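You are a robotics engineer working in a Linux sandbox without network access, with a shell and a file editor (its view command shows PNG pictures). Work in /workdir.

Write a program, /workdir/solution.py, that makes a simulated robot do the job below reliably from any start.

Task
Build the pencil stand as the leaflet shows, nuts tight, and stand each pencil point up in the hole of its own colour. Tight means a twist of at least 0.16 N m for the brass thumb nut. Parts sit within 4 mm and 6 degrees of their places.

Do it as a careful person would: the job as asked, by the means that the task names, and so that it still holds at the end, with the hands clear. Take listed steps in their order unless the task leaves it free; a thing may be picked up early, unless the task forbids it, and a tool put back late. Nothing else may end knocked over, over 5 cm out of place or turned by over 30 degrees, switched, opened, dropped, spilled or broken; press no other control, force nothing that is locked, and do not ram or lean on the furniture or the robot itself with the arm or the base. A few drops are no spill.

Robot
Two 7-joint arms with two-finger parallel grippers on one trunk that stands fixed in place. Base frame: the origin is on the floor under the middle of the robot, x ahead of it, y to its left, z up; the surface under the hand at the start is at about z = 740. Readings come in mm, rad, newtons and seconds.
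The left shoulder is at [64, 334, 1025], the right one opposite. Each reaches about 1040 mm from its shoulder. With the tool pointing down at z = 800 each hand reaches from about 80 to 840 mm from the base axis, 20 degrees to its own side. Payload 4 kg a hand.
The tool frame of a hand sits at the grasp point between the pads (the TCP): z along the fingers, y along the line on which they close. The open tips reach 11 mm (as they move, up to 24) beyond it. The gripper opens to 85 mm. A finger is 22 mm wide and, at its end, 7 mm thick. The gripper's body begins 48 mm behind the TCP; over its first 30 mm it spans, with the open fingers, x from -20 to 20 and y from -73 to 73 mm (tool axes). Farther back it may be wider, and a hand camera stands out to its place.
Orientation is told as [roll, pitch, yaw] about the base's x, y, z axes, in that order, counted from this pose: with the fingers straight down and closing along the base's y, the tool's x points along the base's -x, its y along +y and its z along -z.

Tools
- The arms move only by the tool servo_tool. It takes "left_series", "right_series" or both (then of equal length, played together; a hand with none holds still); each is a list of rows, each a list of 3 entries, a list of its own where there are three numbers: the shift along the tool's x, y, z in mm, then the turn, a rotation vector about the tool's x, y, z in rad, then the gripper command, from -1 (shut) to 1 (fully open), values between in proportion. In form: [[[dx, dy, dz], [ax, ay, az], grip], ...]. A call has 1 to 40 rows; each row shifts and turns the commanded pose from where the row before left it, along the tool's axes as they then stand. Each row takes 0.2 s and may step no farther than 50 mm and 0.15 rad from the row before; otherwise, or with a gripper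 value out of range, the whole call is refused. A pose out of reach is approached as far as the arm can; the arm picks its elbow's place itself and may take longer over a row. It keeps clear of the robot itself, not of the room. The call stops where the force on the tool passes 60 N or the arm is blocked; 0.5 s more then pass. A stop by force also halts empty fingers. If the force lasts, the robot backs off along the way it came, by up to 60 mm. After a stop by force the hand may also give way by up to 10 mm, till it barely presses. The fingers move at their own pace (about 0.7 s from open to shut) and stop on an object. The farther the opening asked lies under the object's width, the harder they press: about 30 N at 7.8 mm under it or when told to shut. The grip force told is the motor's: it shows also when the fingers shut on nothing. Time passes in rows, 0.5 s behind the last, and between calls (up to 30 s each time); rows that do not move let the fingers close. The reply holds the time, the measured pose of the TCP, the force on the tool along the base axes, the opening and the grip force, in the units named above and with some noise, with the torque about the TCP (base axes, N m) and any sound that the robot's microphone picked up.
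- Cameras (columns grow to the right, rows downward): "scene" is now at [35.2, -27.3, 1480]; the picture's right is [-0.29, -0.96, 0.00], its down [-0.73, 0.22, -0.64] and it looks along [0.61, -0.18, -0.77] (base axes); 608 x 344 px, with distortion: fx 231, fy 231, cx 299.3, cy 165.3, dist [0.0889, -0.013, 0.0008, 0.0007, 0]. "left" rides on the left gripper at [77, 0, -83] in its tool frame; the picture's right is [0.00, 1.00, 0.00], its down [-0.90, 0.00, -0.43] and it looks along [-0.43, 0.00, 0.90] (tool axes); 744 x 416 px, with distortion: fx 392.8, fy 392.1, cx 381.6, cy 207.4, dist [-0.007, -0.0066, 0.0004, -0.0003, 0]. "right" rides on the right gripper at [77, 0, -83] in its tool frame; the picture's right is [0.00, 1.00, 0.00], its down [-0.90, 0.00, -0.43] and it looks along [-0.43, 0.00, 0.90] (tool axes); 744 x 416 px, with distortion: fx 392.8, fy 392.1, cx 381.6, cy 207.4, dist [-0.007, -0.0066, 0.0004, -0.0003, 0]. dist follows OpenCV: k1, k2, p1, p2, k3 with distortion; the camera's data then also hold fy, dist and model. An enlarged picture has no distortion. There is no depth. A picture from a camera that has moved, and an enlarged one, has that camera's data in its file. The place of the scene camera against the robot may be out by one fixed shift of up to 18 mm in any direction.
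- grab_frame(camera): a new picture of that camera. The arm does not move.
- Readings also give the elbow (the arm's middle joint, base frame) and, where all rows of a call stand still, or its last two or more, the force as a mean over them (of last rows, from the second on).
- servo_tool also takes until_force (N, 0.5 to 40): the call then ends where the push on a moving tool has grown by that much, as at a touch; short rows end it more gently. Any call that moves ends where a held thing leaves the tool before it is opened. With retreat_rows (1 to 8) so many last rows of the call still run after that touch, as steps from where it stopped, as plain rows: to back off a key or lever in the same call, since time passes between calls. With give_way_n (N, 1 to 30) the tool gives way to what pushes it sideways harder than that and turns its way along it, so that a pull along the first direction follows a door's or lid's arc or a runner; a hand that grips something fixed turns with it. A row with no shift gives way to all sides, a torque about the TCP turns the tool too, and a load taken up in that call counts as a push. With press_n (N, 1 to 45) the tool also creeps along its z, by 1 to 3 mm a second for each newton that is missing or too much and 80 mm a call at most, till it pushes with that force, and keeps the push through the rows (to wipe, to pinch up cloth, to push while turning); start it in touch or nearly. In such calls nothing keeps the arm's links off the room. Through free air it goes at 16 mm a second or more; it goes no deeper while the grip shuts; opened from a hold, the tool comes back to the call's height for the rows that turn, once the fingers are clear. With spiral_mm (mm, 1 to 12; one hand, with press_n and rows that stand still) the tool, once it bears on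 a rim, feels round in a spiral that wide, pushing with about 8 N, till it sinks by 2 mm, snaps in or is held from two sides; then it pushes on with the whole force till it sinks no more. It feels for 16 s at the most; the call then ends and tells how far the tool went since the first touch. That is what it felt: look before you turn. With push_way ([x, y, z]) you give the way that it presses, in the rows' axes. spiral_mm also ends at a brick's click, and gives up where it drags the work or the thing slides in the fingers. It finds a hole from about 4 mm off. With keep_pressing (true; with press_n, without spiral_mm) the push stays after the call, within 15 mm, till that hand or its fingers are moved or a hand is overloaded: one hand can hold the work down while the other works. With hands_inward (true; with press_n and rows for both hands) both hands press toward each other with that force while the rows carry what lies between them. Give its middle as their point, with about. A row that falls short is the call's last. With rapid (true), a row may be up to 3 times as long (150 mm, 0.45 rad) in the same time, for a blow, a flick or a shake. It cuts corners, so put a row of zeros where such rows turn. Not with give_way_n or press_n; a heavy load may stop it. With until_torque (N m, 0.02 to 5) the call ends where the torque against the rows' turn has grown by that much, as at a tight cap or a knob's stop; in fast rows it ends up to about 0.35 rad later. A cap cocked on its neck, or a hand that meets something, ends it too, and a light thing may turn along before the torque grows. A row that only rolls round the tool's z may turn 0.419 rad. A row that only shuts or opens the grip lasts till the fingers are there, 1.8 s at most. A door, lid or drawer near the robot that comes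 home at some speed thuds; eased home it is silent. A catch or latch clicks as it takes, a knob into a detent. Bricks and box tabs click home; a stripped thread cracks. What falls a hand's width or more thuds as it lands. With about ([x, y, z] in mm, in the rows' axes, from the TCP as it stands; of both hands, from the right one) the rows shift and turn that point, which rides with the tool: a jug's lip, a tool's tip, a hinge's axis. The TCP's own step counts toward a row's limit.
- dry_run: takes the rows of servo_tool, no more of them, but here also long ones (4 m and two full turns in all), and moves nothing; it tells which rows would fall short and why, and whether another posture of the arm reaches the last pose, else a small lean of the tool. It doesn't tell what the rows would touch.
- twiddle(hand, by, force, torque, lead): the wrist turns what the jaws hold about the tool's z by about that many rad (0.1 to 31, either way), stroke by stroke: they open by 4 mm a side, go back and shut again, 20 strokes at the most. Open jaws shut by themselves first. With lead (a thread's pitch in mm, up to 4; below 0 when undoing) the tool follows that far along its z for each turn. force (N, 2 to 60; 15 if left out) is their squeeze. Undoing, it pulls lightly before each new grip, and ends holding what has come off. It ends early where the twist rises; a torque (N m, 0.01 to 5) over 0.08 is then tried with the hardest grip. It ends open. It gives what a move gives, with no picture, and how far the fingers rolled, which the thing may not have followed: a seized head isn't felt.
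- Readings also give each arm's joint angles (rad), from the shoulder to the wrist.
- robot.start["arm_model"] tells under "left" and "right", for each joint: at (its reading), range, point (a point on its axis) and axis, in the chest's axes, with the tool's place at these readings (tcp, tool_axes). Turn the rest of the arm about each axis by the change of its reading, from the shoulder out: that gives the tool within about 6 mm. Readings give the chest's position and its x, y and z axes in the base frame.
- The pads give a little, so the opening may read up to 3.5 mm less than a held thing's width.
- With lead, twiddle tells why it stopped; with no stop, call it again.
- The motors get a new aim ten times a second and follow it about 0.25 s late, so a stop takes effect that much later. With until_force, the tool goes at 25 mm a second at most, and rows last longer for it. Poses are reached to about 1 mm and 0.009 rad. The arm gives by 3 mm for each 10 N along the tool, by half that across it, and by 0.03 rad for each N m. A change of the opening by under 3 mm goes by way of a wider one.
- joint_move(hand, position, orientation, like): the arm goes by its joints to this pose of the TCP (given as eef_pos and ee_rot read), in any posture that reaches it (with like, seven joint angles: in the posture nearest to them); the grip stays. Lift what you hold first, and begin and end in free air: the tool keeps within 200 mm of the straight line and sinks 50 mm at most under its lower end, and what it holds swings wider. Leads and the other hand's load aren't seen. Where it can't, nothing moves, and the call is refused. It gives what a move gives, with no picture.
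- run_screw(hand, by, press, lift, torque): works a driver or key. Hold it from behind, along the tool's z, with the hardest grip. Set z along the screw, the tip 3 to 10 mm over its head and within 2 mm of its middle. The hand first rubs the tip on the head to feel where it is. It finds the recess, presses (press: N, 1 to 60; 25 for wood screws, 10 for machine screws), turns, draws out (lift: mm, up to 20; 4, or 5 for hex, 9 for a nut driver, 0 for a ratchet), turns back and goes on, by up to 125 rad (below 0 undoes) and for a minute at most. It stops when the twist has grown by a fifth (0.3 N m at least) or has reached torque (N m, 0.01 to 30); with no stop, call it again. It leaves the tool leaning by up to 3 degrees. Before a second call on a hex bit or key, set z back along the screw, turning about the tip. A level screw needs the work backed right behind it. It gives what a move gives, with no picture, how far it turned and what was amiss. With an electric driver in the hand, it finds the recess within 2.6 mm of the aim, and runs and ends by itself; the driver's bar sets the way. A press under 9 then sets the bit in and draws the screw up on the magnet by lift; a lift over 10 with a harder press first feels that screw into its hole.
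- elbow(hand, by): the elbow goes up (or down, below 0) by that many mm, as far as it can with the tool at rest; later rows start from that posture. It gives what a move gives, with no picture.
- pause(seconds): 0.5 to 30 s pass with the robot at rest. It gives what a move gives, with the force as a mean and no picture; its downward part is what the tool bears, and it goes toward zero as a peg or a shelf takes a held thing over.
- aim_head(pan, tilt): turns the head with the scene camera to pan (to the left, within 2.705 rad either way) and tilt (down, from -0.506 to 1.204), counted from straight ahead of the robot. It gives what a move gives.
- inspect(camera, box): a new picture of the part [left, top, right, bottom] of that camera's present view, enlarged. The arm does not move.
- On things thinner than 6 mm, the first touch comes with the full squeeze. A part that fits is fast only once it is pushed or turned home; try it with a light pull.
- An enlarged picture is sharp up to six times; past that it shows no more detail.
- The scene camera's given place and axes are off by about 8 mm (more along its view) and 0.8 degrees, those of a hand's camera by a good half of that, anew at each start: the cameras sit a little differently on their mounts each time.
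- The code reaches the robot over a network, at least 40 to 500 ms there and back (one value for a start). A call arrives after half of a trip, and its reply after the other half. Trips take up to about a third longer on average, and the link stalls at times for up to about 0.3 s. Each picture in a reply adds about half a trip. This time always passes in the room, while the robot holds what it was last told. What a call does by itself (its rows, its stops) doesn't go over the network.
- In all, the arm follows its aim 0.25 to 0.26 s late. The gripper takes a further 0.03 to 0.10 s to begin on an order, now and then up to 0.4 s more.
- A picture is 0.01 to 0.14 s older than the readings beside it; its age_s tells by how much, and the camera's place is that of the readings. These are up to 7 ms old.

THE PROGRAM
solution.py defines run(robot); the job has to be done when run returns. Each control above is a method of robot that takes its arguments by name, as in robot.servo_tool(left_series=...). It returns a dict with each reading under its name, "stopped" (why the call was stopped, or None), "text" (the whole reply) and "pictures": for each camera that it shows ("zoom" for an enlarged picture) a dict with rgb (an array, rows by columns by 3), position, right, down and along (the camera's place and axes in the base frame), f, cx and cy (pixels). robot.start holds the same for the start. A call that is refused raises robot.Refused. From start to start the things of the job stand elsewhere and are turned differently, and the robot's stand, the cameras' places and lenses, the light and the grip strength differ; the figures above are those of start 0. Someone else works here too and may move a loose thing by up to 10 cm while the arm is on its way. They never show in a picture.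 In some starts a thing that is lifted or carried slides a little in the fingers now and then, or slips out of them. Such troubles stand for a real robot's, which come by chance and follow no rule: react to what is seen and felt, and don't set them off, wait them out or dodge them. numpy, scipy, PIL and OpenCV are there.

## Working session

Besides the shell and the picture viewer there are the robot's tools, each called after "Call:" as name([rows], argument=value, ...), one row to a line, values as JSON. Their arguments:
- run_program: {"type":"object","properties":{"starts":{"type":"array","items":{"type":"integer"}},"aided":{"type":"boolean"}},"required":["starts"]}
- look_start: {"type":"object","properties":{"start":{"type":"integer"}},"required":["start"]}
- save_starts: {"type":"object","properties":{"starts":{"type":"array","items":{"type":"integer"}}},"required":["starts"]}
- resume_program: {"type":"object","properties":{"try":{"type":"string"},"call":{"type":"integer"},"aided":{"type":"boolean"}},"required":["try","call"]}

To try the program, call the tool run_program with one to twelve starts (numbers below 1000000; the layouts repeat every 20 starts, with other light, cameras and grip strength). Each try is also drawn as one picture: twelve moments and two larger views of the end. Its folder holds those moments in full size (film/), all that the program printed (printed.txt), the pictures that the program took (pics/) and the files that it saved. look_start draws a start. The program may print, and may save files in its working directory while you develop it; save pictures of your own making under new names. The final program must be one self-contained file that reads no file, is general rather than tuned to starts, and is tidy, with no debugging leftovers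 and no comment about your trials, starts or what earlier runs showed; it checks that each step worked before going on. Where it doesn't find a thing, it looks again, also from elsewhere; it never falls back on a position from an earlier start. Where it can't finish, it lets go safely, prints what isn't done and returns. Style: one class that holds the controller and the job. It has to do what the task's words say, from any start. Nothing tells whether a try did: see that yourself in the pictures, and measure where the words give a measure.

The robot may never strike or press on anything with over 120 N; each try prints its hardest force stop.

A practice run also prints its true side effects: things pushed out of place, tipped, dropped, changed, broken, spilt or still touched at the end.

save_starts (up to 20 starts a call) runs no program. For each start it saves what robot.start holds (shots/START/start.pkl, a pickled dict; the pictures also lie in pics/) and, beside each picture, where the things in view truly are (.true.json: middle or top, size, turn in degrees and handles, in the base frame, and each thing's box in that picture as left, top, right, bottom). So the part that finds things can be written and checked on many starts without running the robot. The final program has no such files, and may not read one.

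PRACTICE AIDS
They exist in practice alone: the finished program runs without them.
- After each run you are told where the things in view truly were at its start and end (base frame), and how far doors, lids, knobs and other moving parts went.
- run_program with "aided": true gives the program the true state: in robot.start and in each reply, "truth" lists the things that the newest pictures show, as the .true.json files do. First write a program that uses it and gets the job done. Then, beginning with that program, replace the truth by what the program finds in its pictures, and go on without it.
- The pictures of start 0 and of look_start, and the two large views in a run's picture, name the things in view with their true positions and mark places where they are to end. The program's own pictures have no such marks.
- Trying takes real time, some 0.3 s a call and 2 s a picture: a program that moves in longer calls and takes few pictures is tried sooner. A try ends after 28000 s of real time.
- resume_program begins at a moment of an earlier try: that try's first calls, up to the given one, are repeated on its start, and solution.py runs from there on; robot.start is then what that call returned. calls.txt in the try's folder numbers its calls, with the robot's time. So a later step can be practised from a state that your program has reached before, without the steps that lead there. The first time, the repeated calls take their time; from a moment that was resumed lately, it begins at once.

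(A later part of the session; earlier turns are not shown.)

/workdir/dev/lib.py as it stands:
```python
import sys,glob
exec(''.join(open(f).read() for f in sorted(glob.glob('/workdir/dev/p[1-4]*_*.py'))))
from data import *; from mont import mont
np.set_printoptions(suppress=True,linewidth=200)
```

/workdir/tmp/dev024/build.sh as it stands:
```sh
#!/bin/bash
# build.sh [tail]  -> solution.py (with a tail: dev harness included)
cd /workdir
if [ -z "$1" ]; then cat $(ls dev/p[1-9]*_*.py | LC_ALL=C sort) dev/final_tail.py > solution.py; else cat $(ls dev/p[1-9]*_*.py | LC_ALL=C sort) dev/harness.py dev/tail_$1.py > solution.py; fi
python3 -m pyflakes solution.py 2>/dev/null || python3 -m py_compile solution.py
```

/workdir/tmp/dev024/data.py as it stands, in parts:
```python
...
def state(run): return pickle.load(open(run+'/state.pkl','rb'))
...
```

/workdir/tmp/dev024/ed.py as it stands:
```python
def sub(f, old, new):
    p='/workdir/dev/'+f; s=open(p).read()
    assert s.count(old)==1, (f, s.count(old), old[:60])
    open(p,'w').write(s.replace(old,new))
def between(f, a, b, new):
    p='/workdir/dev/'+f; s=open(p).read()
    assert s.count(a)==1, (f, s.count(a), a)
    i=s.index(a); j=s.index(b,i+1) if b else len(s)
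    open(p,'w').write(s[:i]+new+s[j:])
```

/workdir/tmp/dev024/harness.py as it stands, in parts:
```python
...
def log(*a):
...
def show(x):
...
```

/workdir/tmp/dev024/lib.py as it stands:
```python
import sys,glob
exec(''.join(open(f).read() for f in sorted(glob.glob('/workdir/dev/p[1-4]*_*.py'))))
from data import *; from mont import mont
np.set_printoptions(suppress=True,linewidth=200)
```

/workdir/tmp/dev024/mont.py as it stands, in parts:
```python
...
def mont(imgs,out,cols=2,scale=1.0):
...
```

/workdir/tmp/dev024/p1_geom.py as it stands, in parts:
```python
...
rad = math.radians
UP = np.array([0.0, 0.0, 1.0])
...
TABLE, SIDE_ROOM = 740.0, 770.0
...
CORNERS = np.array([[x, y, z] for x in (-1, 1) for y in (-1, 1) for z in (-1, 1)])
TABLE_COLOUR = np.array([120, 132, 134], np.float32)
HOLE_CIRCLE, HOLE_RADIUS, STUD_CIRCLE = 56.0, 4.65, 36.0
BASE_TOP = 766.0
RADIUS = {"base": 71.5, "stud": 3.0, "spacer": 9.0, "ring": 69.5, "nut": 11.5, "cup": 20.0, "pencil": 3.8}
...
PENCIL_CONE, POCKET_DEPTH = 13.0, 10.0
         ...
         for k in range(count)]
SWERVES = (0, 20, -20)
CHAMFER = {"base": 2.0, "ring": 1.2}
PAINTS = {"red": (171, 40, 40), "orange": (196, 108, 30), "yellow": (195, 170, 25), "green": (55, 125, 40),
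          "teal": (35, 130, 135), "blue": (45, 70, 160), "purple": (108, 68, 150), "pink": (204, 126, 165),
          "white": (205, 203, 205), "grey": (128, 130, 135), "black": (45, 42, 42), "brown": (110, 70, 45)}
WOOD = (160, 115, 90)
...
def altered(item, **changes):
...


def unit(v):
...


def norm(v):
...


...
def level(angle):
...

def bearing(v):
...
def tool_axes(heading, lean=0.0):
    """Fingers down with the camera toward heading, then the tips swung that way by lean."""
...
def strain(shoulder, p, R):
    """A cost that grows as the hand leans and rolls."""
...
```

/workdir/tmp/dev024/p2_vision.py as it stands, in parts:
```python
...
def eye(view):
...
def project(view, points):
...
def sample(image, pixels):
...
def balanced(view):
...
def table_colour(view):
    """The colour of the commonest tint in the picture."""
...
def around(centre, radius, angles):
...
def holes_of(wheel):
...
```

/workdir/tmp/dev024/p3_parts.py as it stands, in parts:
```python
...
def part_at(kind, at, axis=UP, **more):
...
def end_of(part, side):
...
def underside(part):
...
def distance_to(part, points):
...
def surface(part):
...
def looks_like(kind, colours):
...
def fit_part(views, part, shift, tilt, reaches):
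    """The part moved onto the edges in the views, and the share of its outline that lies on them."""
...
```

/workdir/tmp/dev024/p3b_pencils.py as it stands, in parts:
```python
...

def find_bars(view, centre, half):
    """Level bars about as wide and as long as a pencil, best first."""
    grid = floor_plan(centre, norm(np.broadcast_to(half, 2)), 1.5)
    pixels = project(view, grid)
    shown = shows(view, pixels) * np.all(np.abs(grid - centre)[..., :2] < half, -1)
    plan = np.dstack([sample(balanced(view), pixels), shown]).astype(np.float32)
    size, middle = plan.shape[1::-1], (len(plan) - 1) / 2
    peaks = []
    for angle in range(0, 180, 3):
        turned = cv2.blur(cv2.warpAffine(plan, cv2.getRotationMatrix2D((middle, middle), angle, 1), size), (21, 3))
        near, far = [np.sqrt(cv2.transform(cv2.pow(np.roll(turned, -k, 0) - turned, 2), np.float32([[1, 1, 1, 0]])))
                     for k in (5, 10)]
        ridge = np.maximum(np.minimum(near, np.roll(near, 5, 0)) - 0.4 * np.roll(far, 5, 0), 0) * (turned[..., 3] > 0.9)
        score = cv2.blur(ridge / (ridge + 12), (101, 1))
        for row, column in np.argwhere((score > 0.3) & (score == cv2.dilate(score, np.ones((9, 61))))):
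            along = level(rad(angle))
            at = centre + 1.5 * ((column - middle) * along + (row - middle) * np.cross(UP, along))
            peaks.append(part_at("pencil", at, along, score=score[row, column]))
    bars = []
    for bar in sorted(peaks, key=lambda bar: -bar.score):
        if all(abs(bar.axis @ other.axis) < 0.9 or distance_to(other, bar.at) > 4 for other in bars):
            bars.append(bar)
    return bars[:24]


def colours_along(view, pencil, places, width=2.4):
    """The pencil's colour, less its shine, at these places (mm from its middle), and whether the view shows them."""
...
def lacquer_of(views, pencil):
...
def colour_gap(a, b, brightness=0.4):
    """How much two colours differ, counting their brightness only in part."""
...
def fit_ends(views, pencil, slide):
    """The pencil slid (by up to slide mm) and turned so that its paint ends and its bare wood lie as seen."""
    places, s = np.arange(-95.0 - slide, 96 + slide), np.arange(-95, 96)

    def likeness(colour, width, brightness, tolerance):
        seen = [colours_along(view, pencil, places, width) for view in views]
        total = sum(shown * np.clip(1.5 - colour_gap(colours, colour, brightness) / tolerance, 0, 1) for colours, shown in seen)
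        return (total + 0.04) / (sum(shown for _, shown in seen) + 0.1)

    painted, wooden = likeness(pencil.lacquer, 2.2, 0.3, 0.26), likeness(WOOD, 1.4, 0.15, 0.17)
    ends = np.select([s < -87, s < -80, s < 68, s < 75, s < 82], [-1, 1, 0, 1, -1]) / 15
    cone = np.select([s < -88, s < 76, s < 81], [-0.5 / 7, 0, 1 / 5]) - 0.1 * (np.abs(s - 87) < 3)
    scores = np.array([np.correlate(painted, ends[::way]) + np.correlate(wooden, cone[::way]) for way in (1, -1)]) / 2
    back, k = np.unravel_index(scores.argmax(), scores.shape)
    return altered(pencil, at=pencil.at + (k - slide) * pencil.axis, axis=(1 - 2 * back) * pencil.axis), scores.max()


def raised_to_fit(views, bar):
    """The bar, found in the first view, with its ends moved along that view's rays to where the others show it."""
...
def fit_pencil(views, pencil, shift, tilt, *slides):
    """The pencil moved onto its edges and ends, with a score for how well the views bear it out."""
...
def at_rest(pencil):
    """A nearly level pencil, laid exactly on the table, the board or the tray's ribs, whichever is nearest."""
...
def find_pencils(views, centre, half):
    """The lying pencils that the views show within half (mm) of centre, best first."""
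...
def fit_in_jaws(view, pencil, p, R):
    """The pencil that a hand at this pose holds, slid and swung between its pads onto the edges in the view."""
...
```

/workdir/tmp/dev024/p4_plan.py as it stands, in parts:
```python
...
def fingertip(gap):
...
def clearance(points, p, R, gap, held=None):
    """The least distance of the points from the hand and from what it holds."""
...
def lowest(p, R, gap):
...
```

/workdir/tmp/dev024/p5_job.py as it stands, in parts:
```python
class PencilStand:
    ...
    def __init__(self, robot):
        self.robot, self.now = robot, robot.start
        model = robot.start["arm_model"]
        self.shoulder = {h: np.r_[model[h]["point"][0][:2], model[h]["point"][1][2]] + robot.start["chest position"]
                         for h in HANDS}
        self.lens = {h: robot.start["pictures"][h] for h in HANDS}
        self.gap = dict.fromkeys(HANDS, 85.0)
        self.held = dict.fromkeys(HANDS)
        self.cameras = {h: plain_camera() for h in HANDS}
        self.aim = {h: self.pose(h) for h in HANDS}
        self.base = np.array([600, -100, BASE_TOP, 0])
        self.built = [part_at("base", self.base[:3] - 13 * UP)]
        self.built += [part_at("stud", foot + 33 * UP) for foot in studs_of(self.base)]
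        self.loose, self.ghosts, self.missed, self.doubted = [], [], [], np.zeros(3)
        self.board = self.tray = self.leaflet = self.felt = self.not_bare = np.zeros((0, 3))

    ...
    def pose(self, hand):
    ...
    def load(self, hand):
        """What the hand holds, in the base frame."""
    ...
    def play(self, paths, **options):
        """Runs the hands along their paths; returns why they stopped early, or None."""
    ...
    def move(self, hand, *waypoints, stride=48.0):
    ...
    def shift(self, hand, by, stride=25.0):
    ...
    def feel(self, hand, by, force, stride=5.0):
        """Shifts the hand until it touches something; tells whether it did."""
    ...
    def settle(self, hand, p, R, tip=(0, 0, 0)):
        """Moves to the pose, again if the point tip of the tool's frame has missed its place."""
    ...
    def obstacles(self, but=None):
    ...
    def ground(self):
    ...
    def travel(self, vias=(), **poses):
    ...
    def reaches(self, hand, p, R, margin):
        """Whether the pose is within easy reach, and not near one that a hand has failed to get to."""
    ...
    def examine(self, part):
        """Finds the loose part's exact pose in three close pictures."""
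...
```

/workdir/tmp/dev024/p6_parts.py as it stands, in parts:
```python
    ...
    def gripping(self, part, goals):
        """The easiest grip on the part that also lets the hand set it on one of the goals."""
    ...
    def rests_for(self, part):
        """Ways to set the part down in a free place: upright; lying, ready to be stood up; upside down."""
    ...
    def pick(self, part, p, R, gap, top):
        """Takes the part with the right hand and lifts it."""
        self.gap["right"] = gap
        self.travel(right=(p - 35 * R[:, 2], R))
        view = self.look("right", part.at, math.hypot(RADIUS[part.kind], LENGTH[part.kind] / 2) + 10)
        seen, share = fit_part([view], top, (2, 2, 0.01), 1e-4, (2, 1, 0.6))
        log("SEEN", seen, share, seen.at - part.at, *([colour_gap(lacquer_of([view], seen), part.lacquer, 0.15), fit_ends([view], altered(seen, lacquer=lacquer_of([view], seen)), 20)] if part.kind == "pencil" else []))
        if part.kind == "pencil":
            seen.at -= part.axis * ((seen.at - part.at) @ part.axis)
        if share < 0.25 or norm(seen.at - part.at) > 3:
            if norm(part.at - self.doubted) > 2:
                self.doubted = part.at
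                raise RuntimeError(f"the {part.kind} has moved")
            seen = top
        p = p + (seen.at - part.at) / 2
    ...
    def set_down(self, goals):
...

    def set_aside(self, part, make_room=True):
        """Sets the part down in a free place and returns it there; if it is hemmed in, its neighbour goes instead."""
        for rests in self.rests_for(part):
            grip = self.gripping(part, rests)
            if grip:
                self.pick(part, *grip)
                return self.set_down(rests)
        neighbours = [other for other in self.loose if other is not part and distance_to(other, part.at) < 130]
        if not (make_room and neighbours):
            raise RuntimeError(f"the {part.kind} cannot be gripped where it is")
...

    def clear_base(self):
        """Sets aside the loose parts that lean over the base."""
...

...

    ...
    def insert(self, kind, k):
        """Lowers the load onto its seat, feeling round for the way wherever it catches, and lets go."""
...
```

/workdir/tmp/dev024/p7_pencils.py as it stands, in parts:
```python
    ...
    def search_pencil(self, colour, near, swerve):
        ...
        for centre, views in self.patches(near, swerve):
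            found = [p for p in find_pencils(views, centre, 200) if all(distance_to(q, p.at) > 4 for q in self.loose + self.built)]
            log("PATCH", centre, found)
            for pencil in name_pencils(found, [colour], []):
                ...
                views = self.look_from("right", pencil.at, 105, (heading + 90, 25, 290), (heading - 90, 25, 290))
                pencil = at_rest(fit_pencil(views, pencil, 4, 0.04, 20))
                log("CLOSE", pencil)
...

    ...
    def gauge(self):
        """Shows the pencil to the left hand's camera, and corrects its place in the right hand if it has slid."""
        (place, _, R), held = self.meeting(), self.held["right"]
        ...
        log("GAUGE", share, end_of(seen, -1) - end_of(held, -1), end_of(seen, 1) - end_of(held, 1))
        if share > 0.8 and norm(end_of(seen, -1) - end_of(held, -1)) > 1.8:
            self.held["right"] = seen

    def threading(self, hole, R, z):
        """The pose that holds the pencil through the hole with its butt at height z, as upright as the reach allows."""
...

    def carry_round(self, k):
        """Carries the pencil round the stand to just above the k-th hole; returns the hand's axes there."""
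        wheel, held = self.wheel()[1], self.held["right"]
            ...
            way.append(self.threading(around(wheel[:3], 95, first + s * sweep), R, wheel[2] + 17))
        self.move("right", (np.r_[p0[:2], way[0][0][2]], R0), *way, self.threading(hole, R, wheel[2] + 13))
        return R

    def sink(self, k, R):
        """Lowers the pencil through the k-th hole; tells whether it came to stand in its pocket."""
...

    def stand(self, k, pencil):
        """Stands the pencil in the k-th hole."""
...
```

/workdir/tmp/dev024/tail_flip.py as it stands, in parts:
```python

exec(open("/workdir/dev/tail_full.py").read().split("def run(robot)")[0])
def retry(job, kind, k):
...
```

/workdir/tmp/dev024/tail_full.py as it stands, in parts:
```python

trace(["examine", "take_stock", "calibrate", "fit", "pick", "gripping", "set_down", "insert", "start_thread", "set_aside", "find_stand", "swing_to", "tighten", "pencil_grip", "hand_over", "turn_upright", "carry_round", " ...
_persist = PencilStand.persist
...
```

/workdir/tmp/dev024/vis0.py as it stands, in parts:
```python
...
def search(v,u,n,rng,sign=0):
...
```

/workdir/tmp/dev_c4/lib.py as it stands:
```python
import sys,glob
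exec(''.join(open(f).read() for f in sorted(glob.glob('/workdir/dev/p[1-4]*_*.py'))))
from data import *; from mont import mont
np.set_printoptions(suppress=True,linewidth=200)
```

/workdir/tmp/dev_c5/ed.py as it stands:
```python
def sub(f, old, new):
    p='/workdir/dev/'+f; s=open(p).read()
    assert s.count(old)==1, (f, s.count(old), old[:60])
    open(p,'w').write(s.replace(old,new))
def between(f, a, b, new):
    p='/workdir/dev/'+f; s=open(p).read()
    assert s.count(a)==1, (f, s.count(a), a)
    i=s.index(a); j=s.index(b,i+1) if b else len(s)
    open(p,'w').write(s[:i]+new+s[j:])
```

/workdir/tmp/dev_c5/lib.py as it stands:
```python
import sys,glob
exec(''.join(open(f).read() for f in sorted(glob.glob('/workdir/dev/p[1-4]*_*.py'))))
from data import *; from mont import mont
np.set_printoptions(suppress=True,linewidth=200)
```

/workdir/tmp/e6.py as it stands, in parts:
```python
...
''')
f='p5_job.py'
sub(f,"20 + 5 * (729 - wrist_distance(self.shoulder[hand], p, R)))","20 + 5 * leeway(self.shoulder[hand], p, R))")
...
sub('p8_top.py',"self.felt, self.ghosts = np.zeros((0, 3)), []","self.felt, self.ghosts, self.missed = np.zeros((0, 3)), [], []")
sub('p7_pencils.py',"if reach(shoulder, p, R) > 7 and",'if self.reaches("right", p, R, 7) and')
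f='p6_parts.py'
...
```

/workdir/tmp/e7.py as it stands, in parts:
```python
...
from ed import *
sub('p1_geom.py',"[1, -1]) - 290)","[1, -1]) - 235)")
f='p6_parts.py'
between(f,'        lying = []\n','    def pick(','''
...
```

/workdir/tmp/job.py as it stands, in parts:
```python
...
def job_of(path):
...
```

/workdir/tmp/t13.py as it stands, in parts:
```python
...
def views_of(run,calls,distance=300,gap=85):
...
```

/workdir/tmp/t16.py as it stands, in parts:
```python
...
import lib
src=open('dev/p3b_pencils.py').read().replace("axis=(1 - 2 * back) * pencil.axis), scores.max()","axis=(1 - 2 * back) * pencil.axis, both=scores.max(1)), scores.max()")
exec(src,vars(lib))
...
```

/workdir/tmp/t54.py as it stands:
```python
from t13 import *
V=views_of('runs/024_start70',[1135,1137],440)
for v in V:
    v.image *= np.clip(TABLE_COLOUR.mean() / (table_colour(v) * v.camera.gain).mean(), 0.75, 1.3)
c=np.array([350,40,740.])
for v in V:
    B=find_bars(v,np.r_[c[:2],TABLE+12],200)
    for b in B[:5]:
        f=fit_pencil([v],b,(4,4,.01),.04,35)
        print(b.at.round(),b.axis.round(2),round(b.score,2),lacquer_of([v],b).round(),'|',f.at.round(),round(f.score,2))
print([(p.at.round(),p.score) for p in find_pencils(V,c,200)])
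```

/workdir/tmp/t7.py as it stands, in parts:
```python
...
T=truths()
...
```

View /workdir/tmp/m.png

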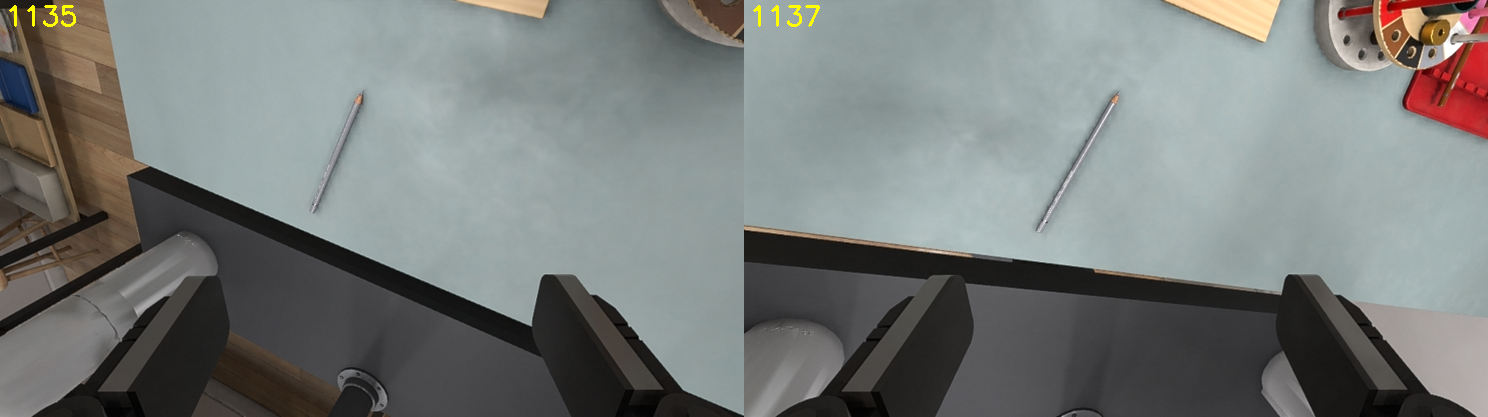

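```bash
cd /workdir && python3 tmp/t54.py
```

```text
[329.  82. 752.] [-0.97  0.26  0.  ] 0.8 [87. 95. 98.] | [295.  91. 752.] 0.02
[208. 132. 752.] [0. 1. 0.] 0.46 [46. 51. 52.] | [212. 138. 751.] -0.0
[208. -72. 752.] [0. 1. 0.] 0.46 [42. 46. 47.] | [ 213. -104.  752.] 0.03
[239. 113. 752.] [-0.91  0.41  0.  ] 0.3 [ 93.  99. 102.] | [271.  99. 753.] 0.0
[317. 101. 752.] [-0.97  0.26  0.  ] 0.75 [ 89.  97. 100.] | [287. 109. 751.] 0.08
[202. -63. 752.] [0. 1. 0.] 0.45 [74. 69. 63.] | [203. -42. 752.] 0.1
[495. -33. 752.] [0. 1. 0.] 0.39 [105. 111.  99.] | [494. -20. 752.] 0.04
[325.  85. 752.] [-0.97  0.26  0.  ] 0.38 [108. 120. 122.] | [291.  97. 753.] 0.08
[417.  63. 752.] [-0.91  0.41  0.  ] 0.3 [122. 134. 137.] | [429.  56. 752.] 0.02
[]
```

```bash
cd /workdir && python3 - <<'EOF'
import sys; sys.path.insert(0,'dev')
from ed import *
sub('p3b_pencils.py','''    painted, wooden = likeness(pencil.lacquer, 2.2, 0.3, 0.26), likeness(WOOD, 1.4, 0.15, 0.17)
''','''    beside = lacquer_of(views, altered(pencil, at=pencil.at + 12 * unit(np.cross(pencil.axis, UP))))
    tolerance = 0.26 if looks_like("tray", beside) else np.clip(colour_gap(beside, pencil.lacquer, 0.3) / 1.5, 0.06, 0.26)
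    painted, wooden = likeness(pencil.lacquer, 2.2, 0.3, tolerance), likeness(WOOD, 1.4, 0.15, 0.17)
''')
EOF
cat > tmp/t54.py <<'EOF'
from t13 import *
run='runs/024_start70'
L=open(run+'/log.txt').read().split('\n'); last=[]; pairs=[]
for l in L:
    m=re.match(r'\s+#(\d+) t=\S+ inspect',l)
    if m: last=(last+[int(m[1])])[-2:]
    if l.startswith('PATCH [350.  40.') or l.startswith('PATCH [350. 250.'): pairs.append((last,np.array([350,40 if '  40' in l else 250,740.])))
for calls,c in pairs[:6]:
    V=views_of(run,calls,440)
    for v in V: v.image *= np.clip(TABLE_COLOUR.mean() / (table_colour(v) * v.camera.gain).mean(), 0.75, 1.3)
    print(calls,c,[(p.at.round(),p.axis.round(2),round(p.score,2),p.lacquer.round(),round(fit_ends(V,p,10)[1],2)) for p in find_pencils(V,c,200)])
EOF
python3 tmp/t54.py
```

```text
[1135, 1137] [350.  40. 740.] []
[1185, 1187] [350. 250. 740.] []
[1197, 1199] [350.  40. 740.] []
[1288, 1290] [350.  40. 740.] []
[1337, 1339] [350.  40. 740.] []
[1425, 1427] [350.  40. 740.] []
```

```bash
cd /workdir && cat > tmp/t55.py <<'EOF'
from t13 import *
V=views_of('runs/024_start70',[1135,1137],440)
for v in V:
    v.image *= np.clip(TABLE_COLOUR.mean() / (table_colour(v) * v.camera.gain).mean(), 0.75, 1.3)
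c=np.array([350,40,740.]); ims=[]
def strip(v,p,L=130):
    s=np.arange(-L,L,0.25); w=np.arange(-16,16,0.25); side=unit(np.cross(p.axis,eye(v)-p.at))
    return sample(balanced(v),project(v,p.at+s[None,:,None]*p.axis+w[:,None,None]*side)).clip(0,255).astype(np.uint8)
for v in V:
    b=find_bars(v,np.r_[c[:2],TABLE+12],200)[0]; ims.append(strip(v,b))
    p=fit_part([v],altered(b,lacquer=lacquer_of([v],b)),(4,4,.01),.04,(3,1.5))[0]; ims.append(strip(v,p))
    print(b.at.round(1),p.at.round(1),p.axis.round(3),lacquer_of([v],p).round(),lacquer_of([v],altered(p,at=p.at+12*unit(np.cross(p.axis,UP)))).round())
    print(colours_along(v,p,np.arange(-110.,110,10),2.2)[0].round().astype(int).tolist())
    q,e=fit_ends([v],p,35); print(q.at.round(1),e)
mont(ims,'tmp/m.png',1,1)
EOF
python3 tmp/t55.py
```

```text
[329.4  82.  752. ] [328.5  81.9 752. ] [-0.96   0.279 -0.011] [88. 95. 99.] [118. 130. 133.]
[[124, 136, 139], [127, 140, 142], [126, 140, 142], [117, 130, 133], [87, 82, 80], [84, 91, 95], [82, 89, 93], [87, 93, 98], [86, 93, 97], [86, 92, 96], [86, 92, 96], [86, 93, 96], [84, 91, 95], [90, 97, 101], [91, 98, 102], [90, 97, 100], [88, 94, 98], [89, 96, 99], [87, 94, 97], [87, 93, 96], [106, 113, 117], [128, 141, 143]]
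[317.9  85.  751.9] 0.18491789585713184
[317.4 100.8 752. ] [319.8  99.1 752. ] [-0.965  0.261 -0.02 ] [87. 93. 97.] [123. 136. 138.]
[[128, 140, 143], [127, 139, 142], [124, 137, 139], [96, 97, 97], [85, 91, 95], [81, 87, 91], [83, 89, 92], [85, 91, 95], [83, 89, 93], [85, 91, 94], [86, 92, 95], [80, 85, 89], [85, 92, 95], [91, 97, 100], [90, 97, 101], [88, 94, 97], [88, 95, 98], [92, 100, 103], [86, 93, 97], [98, 106, 110], [128, 141, 143], [128, 140, 143]]
[323.7  98.  752.1] 0.16715538253386808
```

View /workdir/tmp/m.png

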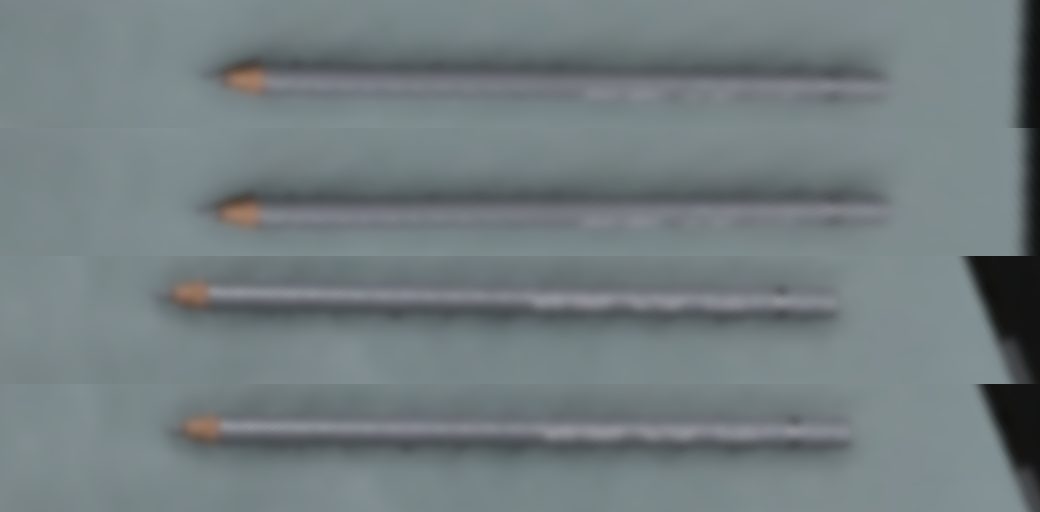

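```bash
cd /workdir && cat >> tmp/t55.py <<'EOF'
print('---'); ims=[]
for v in V:
    b=find_bars(v,np.r_[c[:2],TABLE+12],200)[0]
    for off in (-4,-2,0,2,4):
        q=altered(b,at=b.at+off*np.cross(UP,b.axis))
        f=fit_pencil([v],q,(4,4,.01),.04,35); o=[w for w in V if w is not v]
        g=fit_pencil(V,raised_to_fit([v]+o,f),4,.04,20)
        print(off,lacquer_of([v],q).round(),f.at.round(1),round(f.score,2),f.lacquer.round(),round(fit_ends([v],f,5)[1],2),'|',g.at.round(1),g.axis.round(2),round(g.score,2),g.lacquer.round()); ims.append(strip(v,f))
mont(ims,'tmp/m.png',2,0.6)
EOF
python3 tmp/t55.py | sed -n '/---/,$p'
```

```text
---
-4 [103. 107. 112.] [321.2  91.1 751.5] 0.26 [114. 120. 126.] 0.64 | [320.7  91.6 750.4] [ 0.96 -0.28 -0.01] 0.21 [114. 120. 126.]
-2 [88. 95. 98.] [319.8  87.  751.8] 0.13 [88. 95. 99.] 0.41 | [320.   86.6 746.6] [ 0.96 -0.27  0.01] 0.1 [ 97. 105. 109.]
0 [87. 95. 98.] [316.4  85.  751.9] 0.06 [88. 95. 99.] 0.3 | [320.2  86.5 746.5] [ 0.96 -0.27  0.01] 0.09 [ 98. 105. 109.]
2 [ 92. 101. 104.] [322.   83.5 751.8] 0.09 [88. 95. 99.] 0.26 | [320.3  86.4 746.5] [ 0.96 -0.27  0.01] 0.09 [ 98. 105. 109.]
4 [102. 114. 116.] [328.3  77.3 752. ] 0.06 [106. 117. 119.] 0.19 | [316.8  85.2 738.7] [ 0.96 -0.27  0.  ] 0.03 [106. 116. 119.]
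-4 [111. 123. 126.] [291.2 112.1 752.1] 0.04 [112. 124. 126.] 0.12 | [284.8 111.7 742.5] [ 0.96 -0.28  0.01] 0.05 [119. 132. 134.]
-2 [100. 111. 113.] [324.   98.4 752. ] 0.07 [87. 95. 98.] 0.25 | [321.5  97.2 747. ] [ 0.96 -0.27  0.01] 0.05 [104. 112. 116.]
0 [ 89.  97. 100.] [323.4  98.6 752.1] 0.07 [87. 93. 97.] 0.24 | [321.3  97.3 747. ] [ 0.96 -0.27  0.01] 0.05 [104. 112. 116.]
2 [86. 93. 97.] [322.3  96.9 752.2] 0.06 [86. 94. 97.] 0.21 | [322.4  97.  747.1] [ 0.96 -0.27  0.02] 0.05 [104. 112. 116.]
4 [89. 94. 99.] [317.9  97.1 752.1] 0.11 [87. 93. 97.] 0.39 | [320.6  97.4 746.8] [ 0.96 -0.27  0.01] 0.04 [104. 111. 115.]
```

```bash
cd /workdir && python3 - <<'EOF'
import sys; sys.path.insert(0,'dev')
from ed import *
sub('p3b_pencils.py','''    beside = lacquer_of(views, altered(pencil, at=pencil.at + 12 * unit(np.cross(pencil.axis, UP))))
    tolerance = 0.26 if looks_like("tray", beside) else np.clip(colour_gap(beside, pencil.lacquer, 0.3) / 1.5, 0.06, 0.26)
    painted, wooden = likeness(pencil.lacquer, 2.2, 0.3, tolerance), likeness(WOOD, 1.4, 0.15, 0.17)
''','''    painted, wooden = likeness(pencil.lacquer, 2.2, 0.3, 0.26), likeness(WOOD, 1.4, 0.15, 0.17)
''')
sub('p3b_pencils.py','''def find_bars(view, centre, half):''','''def keyed(view):
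    """The view with the table, shadows and all, painted over in a colour that no pencil has."""
    colours = (balanced(view) + 2) / (TABLE_COLOUR + 2)
    tint = np.linalg.norm(np.log(colours[..., ::2] / colours[..., 1:2]), axis=-1, keepdims=True)
    table = np.clip((0.07 - tint) / 0.03, 0, 1)
    return altered(view, image=view.image * (1 - table) + table * KEY_COLOUR / view.camera.gain)


def find_bars(view, centre, half):''')
sub('p1_geom.py','''TABLE_COLOUR = np.array([120, 132, 134], np.float32)
''','''TABLE_COLOUR, KEY_COLOUR = np.float32([120, 132, 134]), np.float32([130, 240, 190])
''')
EOF
cat > tmp/t56.py <<'EOF'
from t13 import *
ims=[]
for run,calls in (('runs/024_start70',[1135,1137,1029,1050]),):
    for v in views_of(run,calls,440): ims.append(balanced(keyed(v)).clip(0,255).astype(np.uint8))
for s in (60,61,62,63,64,65,66,67):
    run='runs/024_start%d'%s; L=open(run+'/log.txt').read().split('> stand [9')[1]
    n=int(re.search(r"#(\d+) t=\S+ inspect \{'camera': 'left'",L)[1])
    ims.append(balanced(keyed(views_of(run,[n],200,44)[0])).clip(0,255).astype(np.uint8))
mont(ims,'tmp/m.png',3,0.6)
EOF
python3 tmp/t56.py; sed -i 's/    print(calls,c,/    V=[keyed(v) for v in V]; print(calls,c,/' tmp/t54.py; python3 tmp/t54.py
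```

```text
[1135, 1137] [350.  40. 740.] [(array([322.,  91., 744.]), array([ 0.96, -0.27,  0.  ]), np.float64(0.36), array([115., 127., 130.], dtype=float32), np.float64(0.72))]
[1185, 1187] [350. 250. 740.] [(array([323.,  92., 744.]), array([ 0.96, -0.27,  0.  ]), np.float64(0.34), array([115., 132., 135.], dtype=float32), np.float64(0.45))]
[1197, 1199] [350.  40. 740.] [(array([321.,  92., 744.]), array([ 0.96, -0.27,  0.  ]), np.float64(0.33), array([117., 129., 133.], dtype=float32), np.float64(0.72))]
[1288, 1290] [350.  40. 740.] [(array([323.,  91., 741.]), array([ 0.96, -0.27, -0.02]), np.float64(0.27), array([116., 128., 132.], dtype=float32), np.float64(0.69))]
[1337, 1339] [350.  40. 740.] [(array([322.,  92., 744.]), array([ 0.96, -0.27,  0.  ]), np.float64(0.35), array([114., 126., 130.], dtype=float32), np.float64(0.74))]
[1425, 1427] [350.  40. 740.] [(array([322.,  91., 744.]), array([ 0.96, -0.27,  0.  ]), np.float64(0.34), array([118., 129., 133.], dtype=float32), np.float64(0.73))]
```

View /workdir/tmp/m.png

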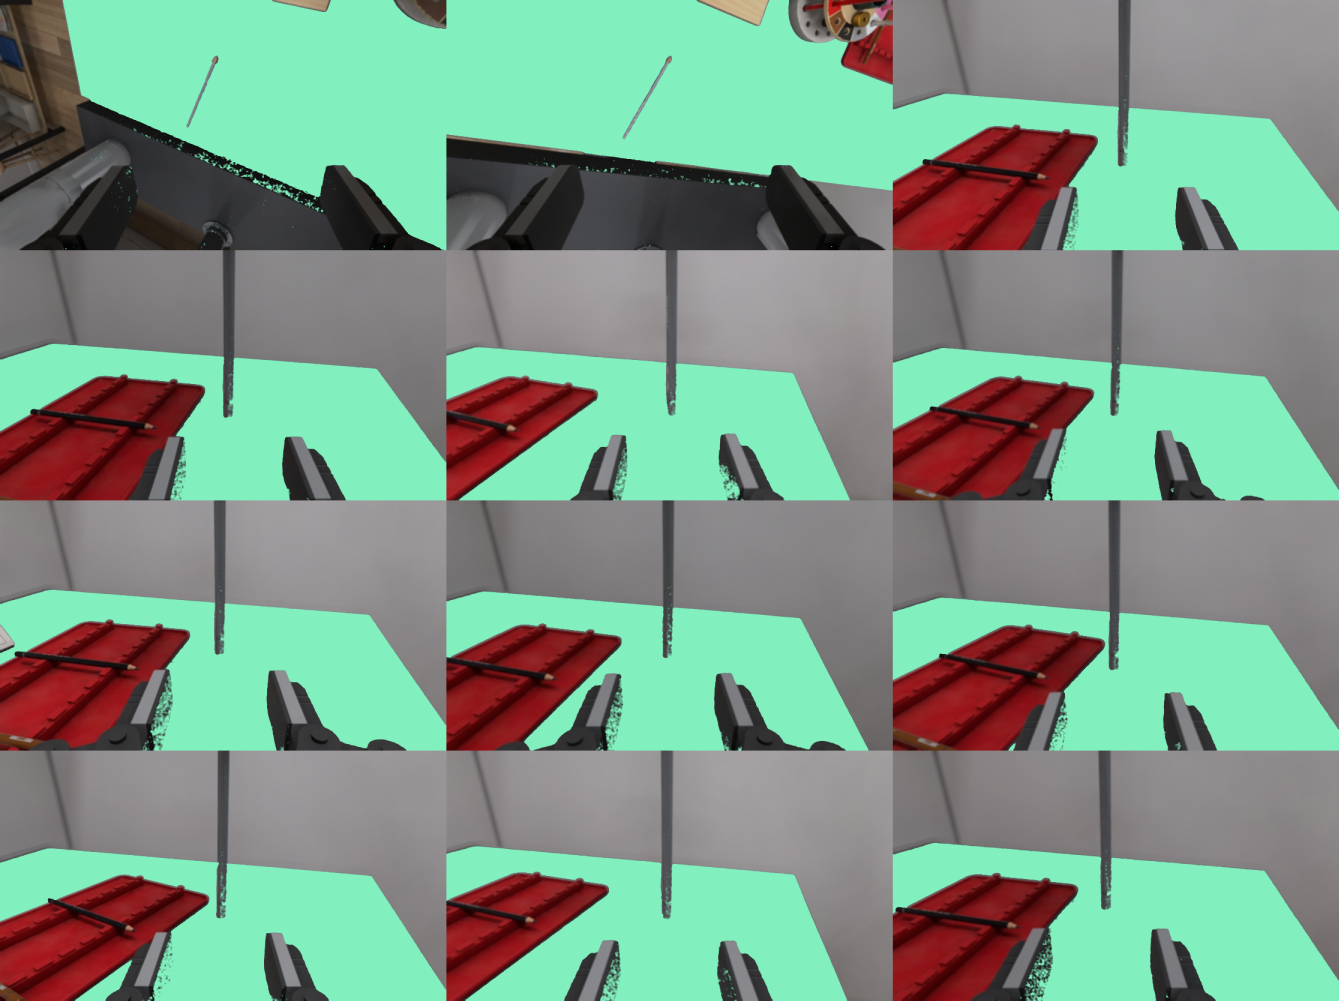

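```bash
cd /workdir && python3 - <<'EOF'
import sys; sys.path.insert(0,'dev')
from ed import *
between('p3b_pencils.py','def keyed(view):','def find_bars','''def keyed(view, colour):
    """The view made ready for a pencil of this colour: for a pale one, the table and its shadows are painted over."""
    colours = (balanced(view) + 2) / (TABLE_COLOUR + 2)
    tint = np.linalg.norm(np.log(colours[..., ::2] / colours[..., 1:2]), axis=-1, keepdims=True)
    table = np.clip((0.055 - tint) / 0.025, 0, 1) * (colour in ("white", "grey"))
    return altered(view, image=view.image * (1 - table) + table * KEY_COLOUR / view.camera.gain)


''')
EOF
grep -n "def keyed" -A9 dev/p3b_pencils.py; sed -i 's/keyed(v)/keyed(v,"grey")/' tmp/t54.py; python3 tmp/t54.py
cat > tmp/t57.py <<'EOF'
from t13 import *
# table tint spread per run, and the gauge on pale pencils with / without keying
for s in range(60,71):
    run='runs/024_start%d'%s; T=open(run+'/log.txt').read(); st=state(run); o=[]
    for k,col in ((8,'white'),(9,'grey')):
        L=T.split('> stand [%d'%k)[1].split('> stand [')[0]
        h=re.findall(r'HANDED <\w+ \[(.*?)\] \[(.*?)\]',L)[1]; at,ax=[np.array([float(x) for x in q.split()]) for q in h]
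        held=part_at('pencil',at*[1,0,1],ax*[1,0,1])
        for m in list(re.finditer(r"right p=(\[.*?\]).*\n.*miss.*\n\s+#(\d+) t=\S+ inspect \{'camera': 'left'",L))[:2]:
            p=np.array(eval(m[1])); v=views_of(run,[int(m[2])],200,44)[0]; R=tool_axes(rad(15))
            for w in (v,keyed(v,col)):
                seen,share=fit_in_jaws(w,held,p,R); d=end_of(seen,-1)-end_of(held,-1); o.append('%.2f(%.1f %.1f)'%(share,d[0],d[2]))
            o.append('|')
    c=(balanced(v)+2)/(TABLE_COLOUR+2); t=np.linalg.norm(np.log(c[...,::2]/c[...,1:2]),axis=-1)[230:300,450:600]
    print(s,*o,np.percentile(t,[50,99]).round(3))
EOF
python3 tmp/t57.py
```

```text
4:def keyed(view, colour):
5-    """The view made ready for a pencil of this colour: for a pale one, the table and its shadows are painted over."""
6-    colours = (balanced(view) + 2) / (TABLE_COLOUR + 2)
7-    tint = np.linalg.norm(np.log(colours[..., ::2] / colours[..., 1:2]), axis=-1, keepdims=True)
8-    table = np.clip((0.055 - tint) / 0.025, 0, 1) * (colour in ("white", "grey"))
9-    return altered(view, image=view.image * (1 - table) + table * KEY_COLOUR / view.camera.gain)
10-
11-
12-def find_bars(view, centre, half):
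13-    """Level bars about as wide and as long as a pencil, best first."""
[1135, 1137] [350.  40. 740.] [(array([322.,  92., 744.]), array([ 0.96, -0.27,  0.  ]), np.float64(0.48), array([111., 117., 122.], dtype=float32), np.float64(0.74))]
[1185, 1187] [350. 250. 740.] [(array([322.,  91., 744.]), array([ 0.96, -0.27,  0.  ]), np.float64(0.49), array([114., 119., 125.], dtype=float32), np.float64(0.63))]
[1197, 1199] [350.  40. 740.] [(array([322.,  92., 744.]), array([ 0.96, -0.27,  0.  ]), np.float64(0.5), array([114., 120., 125.], dtype=float32), np.float64(0.73))]
[1288, 1290] [350.  40. 740.] [(array([324.,  91., 744.]), array([ 0.96, -0.27,  0.  ]), np.float64(0.5), array([113., 119., 124.], dtype=float32), np.float64(0.73))]
[1337, 1339] [350.  40. 740.] [(array([322.,  91., 744.]), array([ 0.96, -0.27,  0.  ]), np.float64(0.5), array([110., 115., 120.], dtype=float32), np.float64(0.76))]
[1425, 1427] [350.  40. 740.] [(array([322.,  91., 744.]), array([ 0.96, -0.27,  0.  ]), np.float64(0.54), array([114., 120., 125.], dtype=float32), np.float64(0.74))]
60 0.67(-0.2 -1.6) 0.93(0.2 -1.6) | 0.95(-0.5 -1.1) 0.90(-0.3 -2.2) | [0.01  0.092]
61 0.78(-0.9 -1.8) 0.87(0.0 -1.7) | 0.99(-0.0 -1.2) 0.98(0.9 -2.2) | [0.012 0.023]
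62 0.72(-0.3 -1.1) 0.83(0.4 -0.8) | 1.00(-0.3 -0.8) 1.00(0.2 -1.1) | [0.009 0.11 ]
63 0.90(0.9 -0.9) 0.98(1.7 -0.7) | 1.00(-0.1 -0.5) 0.95(0.7 -1.4) | [0.012 0.093]
64 0.84(1.1 0.4) 0.87(2.1 0.8) | 0.88(1.0 0.8) 0.98(1.8 0.2) | [0.008 0.018]
65 0.94(0.0 -0.8) 0.83(0.7 -0.8) | 0.97(1.2 -0.2) 1.00(2.0 -0.8) | [0.009 0.021]
66 0.74(0.1 -1.6) 1.00(0.5 -1.9) | 1.00(-0.0 -1.1) 0.95(0.3 -2.1) | [0.011 0.088]
67 0.86(0.1 -0.9) 0.84(1.2 -0.4) | 0.90(0.4 -1.5) 0.98(1.2 -1.9) | [0.009 0.021]
68 0.73(0.2 -0.1) 1.00(0.7 -0.1) | 1.00(0.5 -0.1) 1.00(1.2 -0.9) | [0.012 0.095]
69 0.84(-0.4 -1.0) 1.00(0.1 -0.9) | 0.94(-0.6 0.0) 1.00(0.0 -0.8) | [0.011 0.095]
70 0.89(0.3 0.2) 0.97(1.1 0.4) | 0.82(-1.2 3.8) 0.88(-0.6 4.2) | 0.98(0.9 0.1) 1.00(1.8 -0.5) | 1.00(0.5 -12.6) 1.00(1.1 -0.3) | [0.008 0.019]
```

```bash
cd /workdir && python3 - <<'EOF'
import sys; sys.path.insert(0,'dev')
from ed import *
sub('p7_pencils.py','''            found = [p for p in find_pencils(views, centre, 200) if all(distance_to(q, p.at) > 4 for q in self.loose + self.built)]
''','''            found = find_pencils([keyed(view, colour) for view in views], centre, 200)
            found = [p for p in found if all(distance_to(q, p.at) > 4 for q in self.loose + self.built)]
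''')
sub('p7_pencils.py','''pencil = at_rest(fit_pencil(views, pencil, 4, 0.04, 20))''','''pencil = at_rest(fit_pencil([keyed(view, colour) for view in views], pencil, 4, 0.04, 20))''')
sub('p6_parts.py','''        seen, share = fit_part([view], top, (2, 2, 0.01), 1e-4, (2, 1, 0.6))
''','''        view = keyed(view, part.colour) if part.kind == "pencil" else view
        seen, share = fit_part([view], top, (2, 2, 0.01), 1e-4, (2, 1, 0.6))
''')
sub('p7_pencils.py','''and corrects its place in the right hand if it has slid."""''','''and corrects its place in the right hand, never to shorter."""''')
sub('p7_pencils.py','''        if share > 0.8 and norm(end_of(seen, -1) - end_of(held, -1)) > 1.8:
            self.held["right"] = seen
''','''        aside, _, longer = end_of(seen, -1) - end_of(held, -1)
        if share > (0.8 if abs(aside) > 2.5 else 0.6):
            self.held["right"] = altered(seen, at=seen.at + min(longer, 0) * seen.axis)
''')
sub('p7_pencils.py','''    def carry_round(self, k):
        """Carries the pencil round the stand to just above the k-th hole; returns the hand's axes there."""''','''    def beside_hole(self, k):
        wheel = self.wheel()[1]
        return around(wheel[:3], HOLE_CIRCLE + 4, wheel[3] - (k + 0.4) * math.pi / 6)

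    def carry_round(self, k):
        """Carries the pencil round the stand to just above the ring, beside the k-th hole; returns the hand's axes."""''')
sub('p7_pencils.py','''*way, self.threading(hole, R, wheel[2] + 13))''','''*way, self.threading(self.beside_hole(k), R, wheel[2] + 13))''')
between('p7_pencils.py','    def sink(self, k, R):','    def stand(self','''    def lower(self, place, R, heights):
        """Takes the pencil's butt down through these heights until it touches; returns its height there, or None."""
        p, Q = self.threading(place, R, heights[0])
        self.settle("right", p, Q, end_of(self.held["right"], -1))
        log("ABOVE", end_of(self.load("right"), -1) - place)
        miss = self.aim["right"][0] - p
        path = [self.threading(place, R, z) for z in heights[1:]]
        touched = self.play({"right": [(p + miss, Q) for p, Q in path]}, until_force=4)
        log("SUNK", end_of(self.load("right"), -1) - place)
        return end_of(self.load("right"), -1)[2] if touched else None

    def sink(self, k, R):
        """Feels the pencil's length on the ring and lowers it through the k-th hole; tells whether it is in its pocket."""
        place, held = self.beside_hole(k), self.held["right"]
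        top, floor, hole = place[2], self.base[2], holes_of(self.wheel()[1])[k]
        reached = self.lower(place, R, np.arange(top + 13, top - 26, -2))
        if reached:
            held.at, reached = held.at + (top - reached) * held.axis, top
            self.shift("right", 6 * UP)
        heights = np.r_[np.arange(top + 4, top - 5, -2), np.linspace(top - 14, floor + 12, 5), np.arange(floor + 4, floor - 22, -2)]
        for nudge in NUDGES:
            if not reached:
                break
            place, start = hole + R @ (self.offset + nudge), min(reached, top) + 6
            reached = self.lower(place, R, np.r_[start, heights[heights < start]])
            if reached and reached < top - 10 < start:
                self.offset = np.clip(self.offset + 0.6 * nudge, -2.5, 2.5)
            if reached and reached < floor - POCKET_DEPTH / 2 - 1:
                return True
        self.move("right", self.threading(place, R, top + 30), stride=15.0)
        return False

''')
sub('p1_geom.py','''SWERVES = (0, 20, -20)
''','''SWERVES = (0, 20, -20)
NUDGES = np.array([[x, y, 0] for x, y in ((0, 0), (0, 0), (-1.8, 0), (1.8, 0), (0, 1.8), (0, -1.8),
                                          (-2, 2), (2, -2), (-2, -2), (2, 2))])
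''')
sub('p5_job.py','''        self.loose, self.ghosts, self.missed, self.doubted = [], [], [], np.zeros(3)
''','''        self.loose, self.ghosts, self.missed = [], [], []
        self.doubted = self.offset = np.zeros(3)
''')
between('p6_parts.py','    def set_aside(self','    def clear_base','''    def shoving(self, part):
        """A stroke of the shut fingers that pushes the part toward free room: their pose, and the way that they go."""
        points = np.vstack([self.obstacles(but=part), self.ground()])
        walls, own = points[points[:, 2] > underside(part) + 3], surface(part)
        rolls = part.kind != "nut" and abs(part.axis[2]) < 0.5
        options = []
        for angle in np.radians(range(0, 360, 20)):
            way = level(bearing(part.axis) + angle)
            free = [distance_to(altered(part, at=part.at + s * way), walls).min() for s in (0, 20, 40, 60)]
            if min(free) < min(free[0], 2) - 2:
                continue
            cost = 60 * rolls * abs(math.sin(angle)) - 4 * min(free[-1], 45) + norm(part.at + 60 * way - [520, -200, TABLE])
            touch = end_of(part, -np.sign(way @ part.axis) * (abs(way @ part.axis) > 0.7))
            for heading, lean, height in product(range(0, 360, 30), (0, -20, 20, -40, 40), (3, 11, 19)):
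                R = tool_axes(bearing(way) + rad(heading), rad(lean))
                p = touch - fingertip(0) * R[:, 2]
                p[2] += underside(part) + height - lowest(p, R, 0)
                if underside(part) + height < own[:, 2].max() - 4 and self.reaches("right", p, R, 7):
                    options.append((cost + height + heading % 90 + strain(self.shoulder["right"], p, R), p, R, way))
        for _, p, R, way in sorted(options, key=itemgetter(0)):
            back = next(s for s in range(0, 400, 3) if all(clearance(own, p - s * way + z * UP, R, 0) > 4 for z in (0, 20)))
            stops = [p + (s - back) * way + z * UP for s, z in ((0, 40), (0, 20), (0, 0), (22, 0), (44, 0), (66, 0), (60, 40))]
            if back < 60 and all(clearance(points, q, R, 0) > 2 and self.reaches("right", q, R, 0) for q in stops):
                return p - back * way, R, way
        raise RuntimeError(f"the {part.kind} cannot be gripped or pushed where it is")

    def shove(self, part):
        p, R, way = self.shoving(part)
        self.gap["right"] = 0.0
        self.travel(right=(p + 40 * UP, R))
        self.settle("right", p + 30 * UP, R)
        if not self.feel("right", -30 * UP, 5):
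            self.feel("right", 66 * way, 6, 3.0)
            part.at = part.at + max((self.pose("right")[0] - p) @ way - 6, 0) * way
        self.move("right", (self.aim["right"][0] - 5 * way, R), (self.aim["right"][0] - 6 * way + 40 * UP, R), stride=15.0)

    def set_aside(self, part, make_room=True):
        """Sets the part down in a free place and returns it there. If it is hemmed in, makes room for the fingers."""
        for rests in self.rests_for(part):
            grip = self.gripping(part, rests)
            if grip:
                self.pick(part, *grip)
                return self.set_down(rests)
        neighbours = [other for other in self.loose if other is not part and distance_to(other, part.at) < 100]
        if make_room and neighbours:
            neighbour = min(neighbours, key=lambda other: distance_to(other, part.at + 50 * UP))
            self.examine(neighbour)
            self.set_aside(neighbour, make_room=False)
        else:
            self.shove(part)
        return part

''')
sub('tail_full.py','"gauge"]','"gauge", "shoving"]')
EOF
dev/build.sh full; ls runs/024_start71/state*; cat > tmp/t58.py <<'EOF'
exec(open('/workdir/tmp/job.py').read())
import time
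job=job_of('runs/024_start71/state.pkl'); job.missed=[]
print(show(job.loose))
def test(part):
    job.loose=[part]; t=time.time(); g=any(job.gripping(part,r) for r in job.rests_for(part)); o='grip' if g else ''
    for n in range(3):
        if g: break
        try: p,R,way=job.shoving(part)
        except RuntimeError as e: o+=' NO SHOVE'; break
        o+=' shove %s %s %s'%(p.round(),show(R),way.round(2)); part.at=part.at+58*way
        g=any(job.gripping(part,r) for r in job.rests_for(part)); o+=' -> grip' if g else ''
    return o+' %.0fs'%(time.time()-t)
print(test(job.loose[0]))
for kind in ('cup','spacer'):
  for a in (0,90,180,-90):
    for s in (1,):
      part=part_at(kind,np.r_[job.base[:2],740+RADIUS[kind]]+(71.5+RADIUS[kind])*level(rad(a)),s*level(rad(a+90)))
      print(kind,a,test(part))
B=job.board; T=job.tray
for kind in ('cup','spacer'):
    r=RADIUS[kind]
    print(kind,'board',test(part_at(kind,[B[np.abs(B[:,1]-B[:,1].mean())<30,0].min()-r,B[:,1].mean(),740+r],[0,1,0])))
    print(kind,'tray',test(part_at(kind,[T[:,0].min()-r,T[:,1].mean(),740+r],[0,1,0])))
EOF
python3 tmp/t58.py
```

```text
runs/024_start71/state.pkl
runs/024_start71/state_100.pkl
runs/024_start71/state_124.pkl
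runs/024_start71/state_149.pkl
runs/024_start71/state_173.pkl
runs/024_start71/state_25.pkl
runs/024_start71/state_378.pkl
runs/024_start71/state_44.pkl
runs/024_start71/state_63.pkl
runs/024_start71/state_82.pkl
[<cup [ 618.8 -272.8  760.9] [-0.312  0.95  -0.015] 0.78>]
 shove [ 621. -341.  783.] R(z=[ 0. -0. -1.],x=[ 0.93 -0.37  0.  ]) [0.37 0.93 0.  ] -> grip 9s
cup 0  shove [ 583. -309.  767.] R(z=[ 0. -0. -1.],x=[ 0.77 -0.64  0.  ]) [0.64 0.77 0.  ] -> grip 8s
cup 90  shove [ 442. -148.  767.] R(z=[ 0.  0. -1.],x=[0. 1. 0.]) [ 1. -0.  0.] shove [ 645. -148.  767.] R(z=[ 0.  0. -1.],x=[0. 1. 0.]) [-1.  0.  0.] shove [ 442. -148.  767.] R(z=[ 0.  0. -1.],x=[0. 1. 0.]) [ 1. -0.  0.] 8s
cup 180  shove [ 446. -309.  767.] R(z=[ 0.  0. -1.],x=[0.77 0.64 0.  ]) [-0.64  0.77  0.  ] -> grip 10s
cup -90  shove [ 579. -322.  783.] R(z=[ 0. -0. -1.],x=[ 0.34 -0.94  0.  ]) [-0.94 -0.34  0.  ] shove [ 523. -359.  769.] R(z=[ 0.    0.34 -0.94],x=[-0.   -0.94 -0.34]) [-1.  0.  0.] -> grip 5s
spacer 0  shove [ 595. -287.  769.] R(z=[-0.32  0.12 -0.94],x=[ 0.88 -0.32 -0.34]) [0.34 0.94 0.  ] -> grip 6s
spacer 90  shove [ 468. -143.  768.] R(z=[-0.   -0.64 -0.77],x=[ 0.    0.77 -0.64]) [ 1. -0.  0.] -> grip 2s
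spacer 180  NO SHOVE 10s
spacer -90  shove [ 562. -320.  769.] R(z=[-0.12  0.32 -0.94],x=[ 0.32 -0.88 -0.34]) [-0.94 -0.34  0.  ] shove [ 506. -339.  767.] R(z=[-0. -0. -1.],x=[-0. -1.  0.]) [-1.  0.  0.] -> grip 5s
cup board grip 0s
cup tray grip 0s
spacer board  shove [504.  68. 775.] R(z=[ 0.  0. -1.],x=[0.64 0.77 0.  ]) [-0.64 -0.77  0.  ] -> grip 3s
spacer tray grip 0s
```

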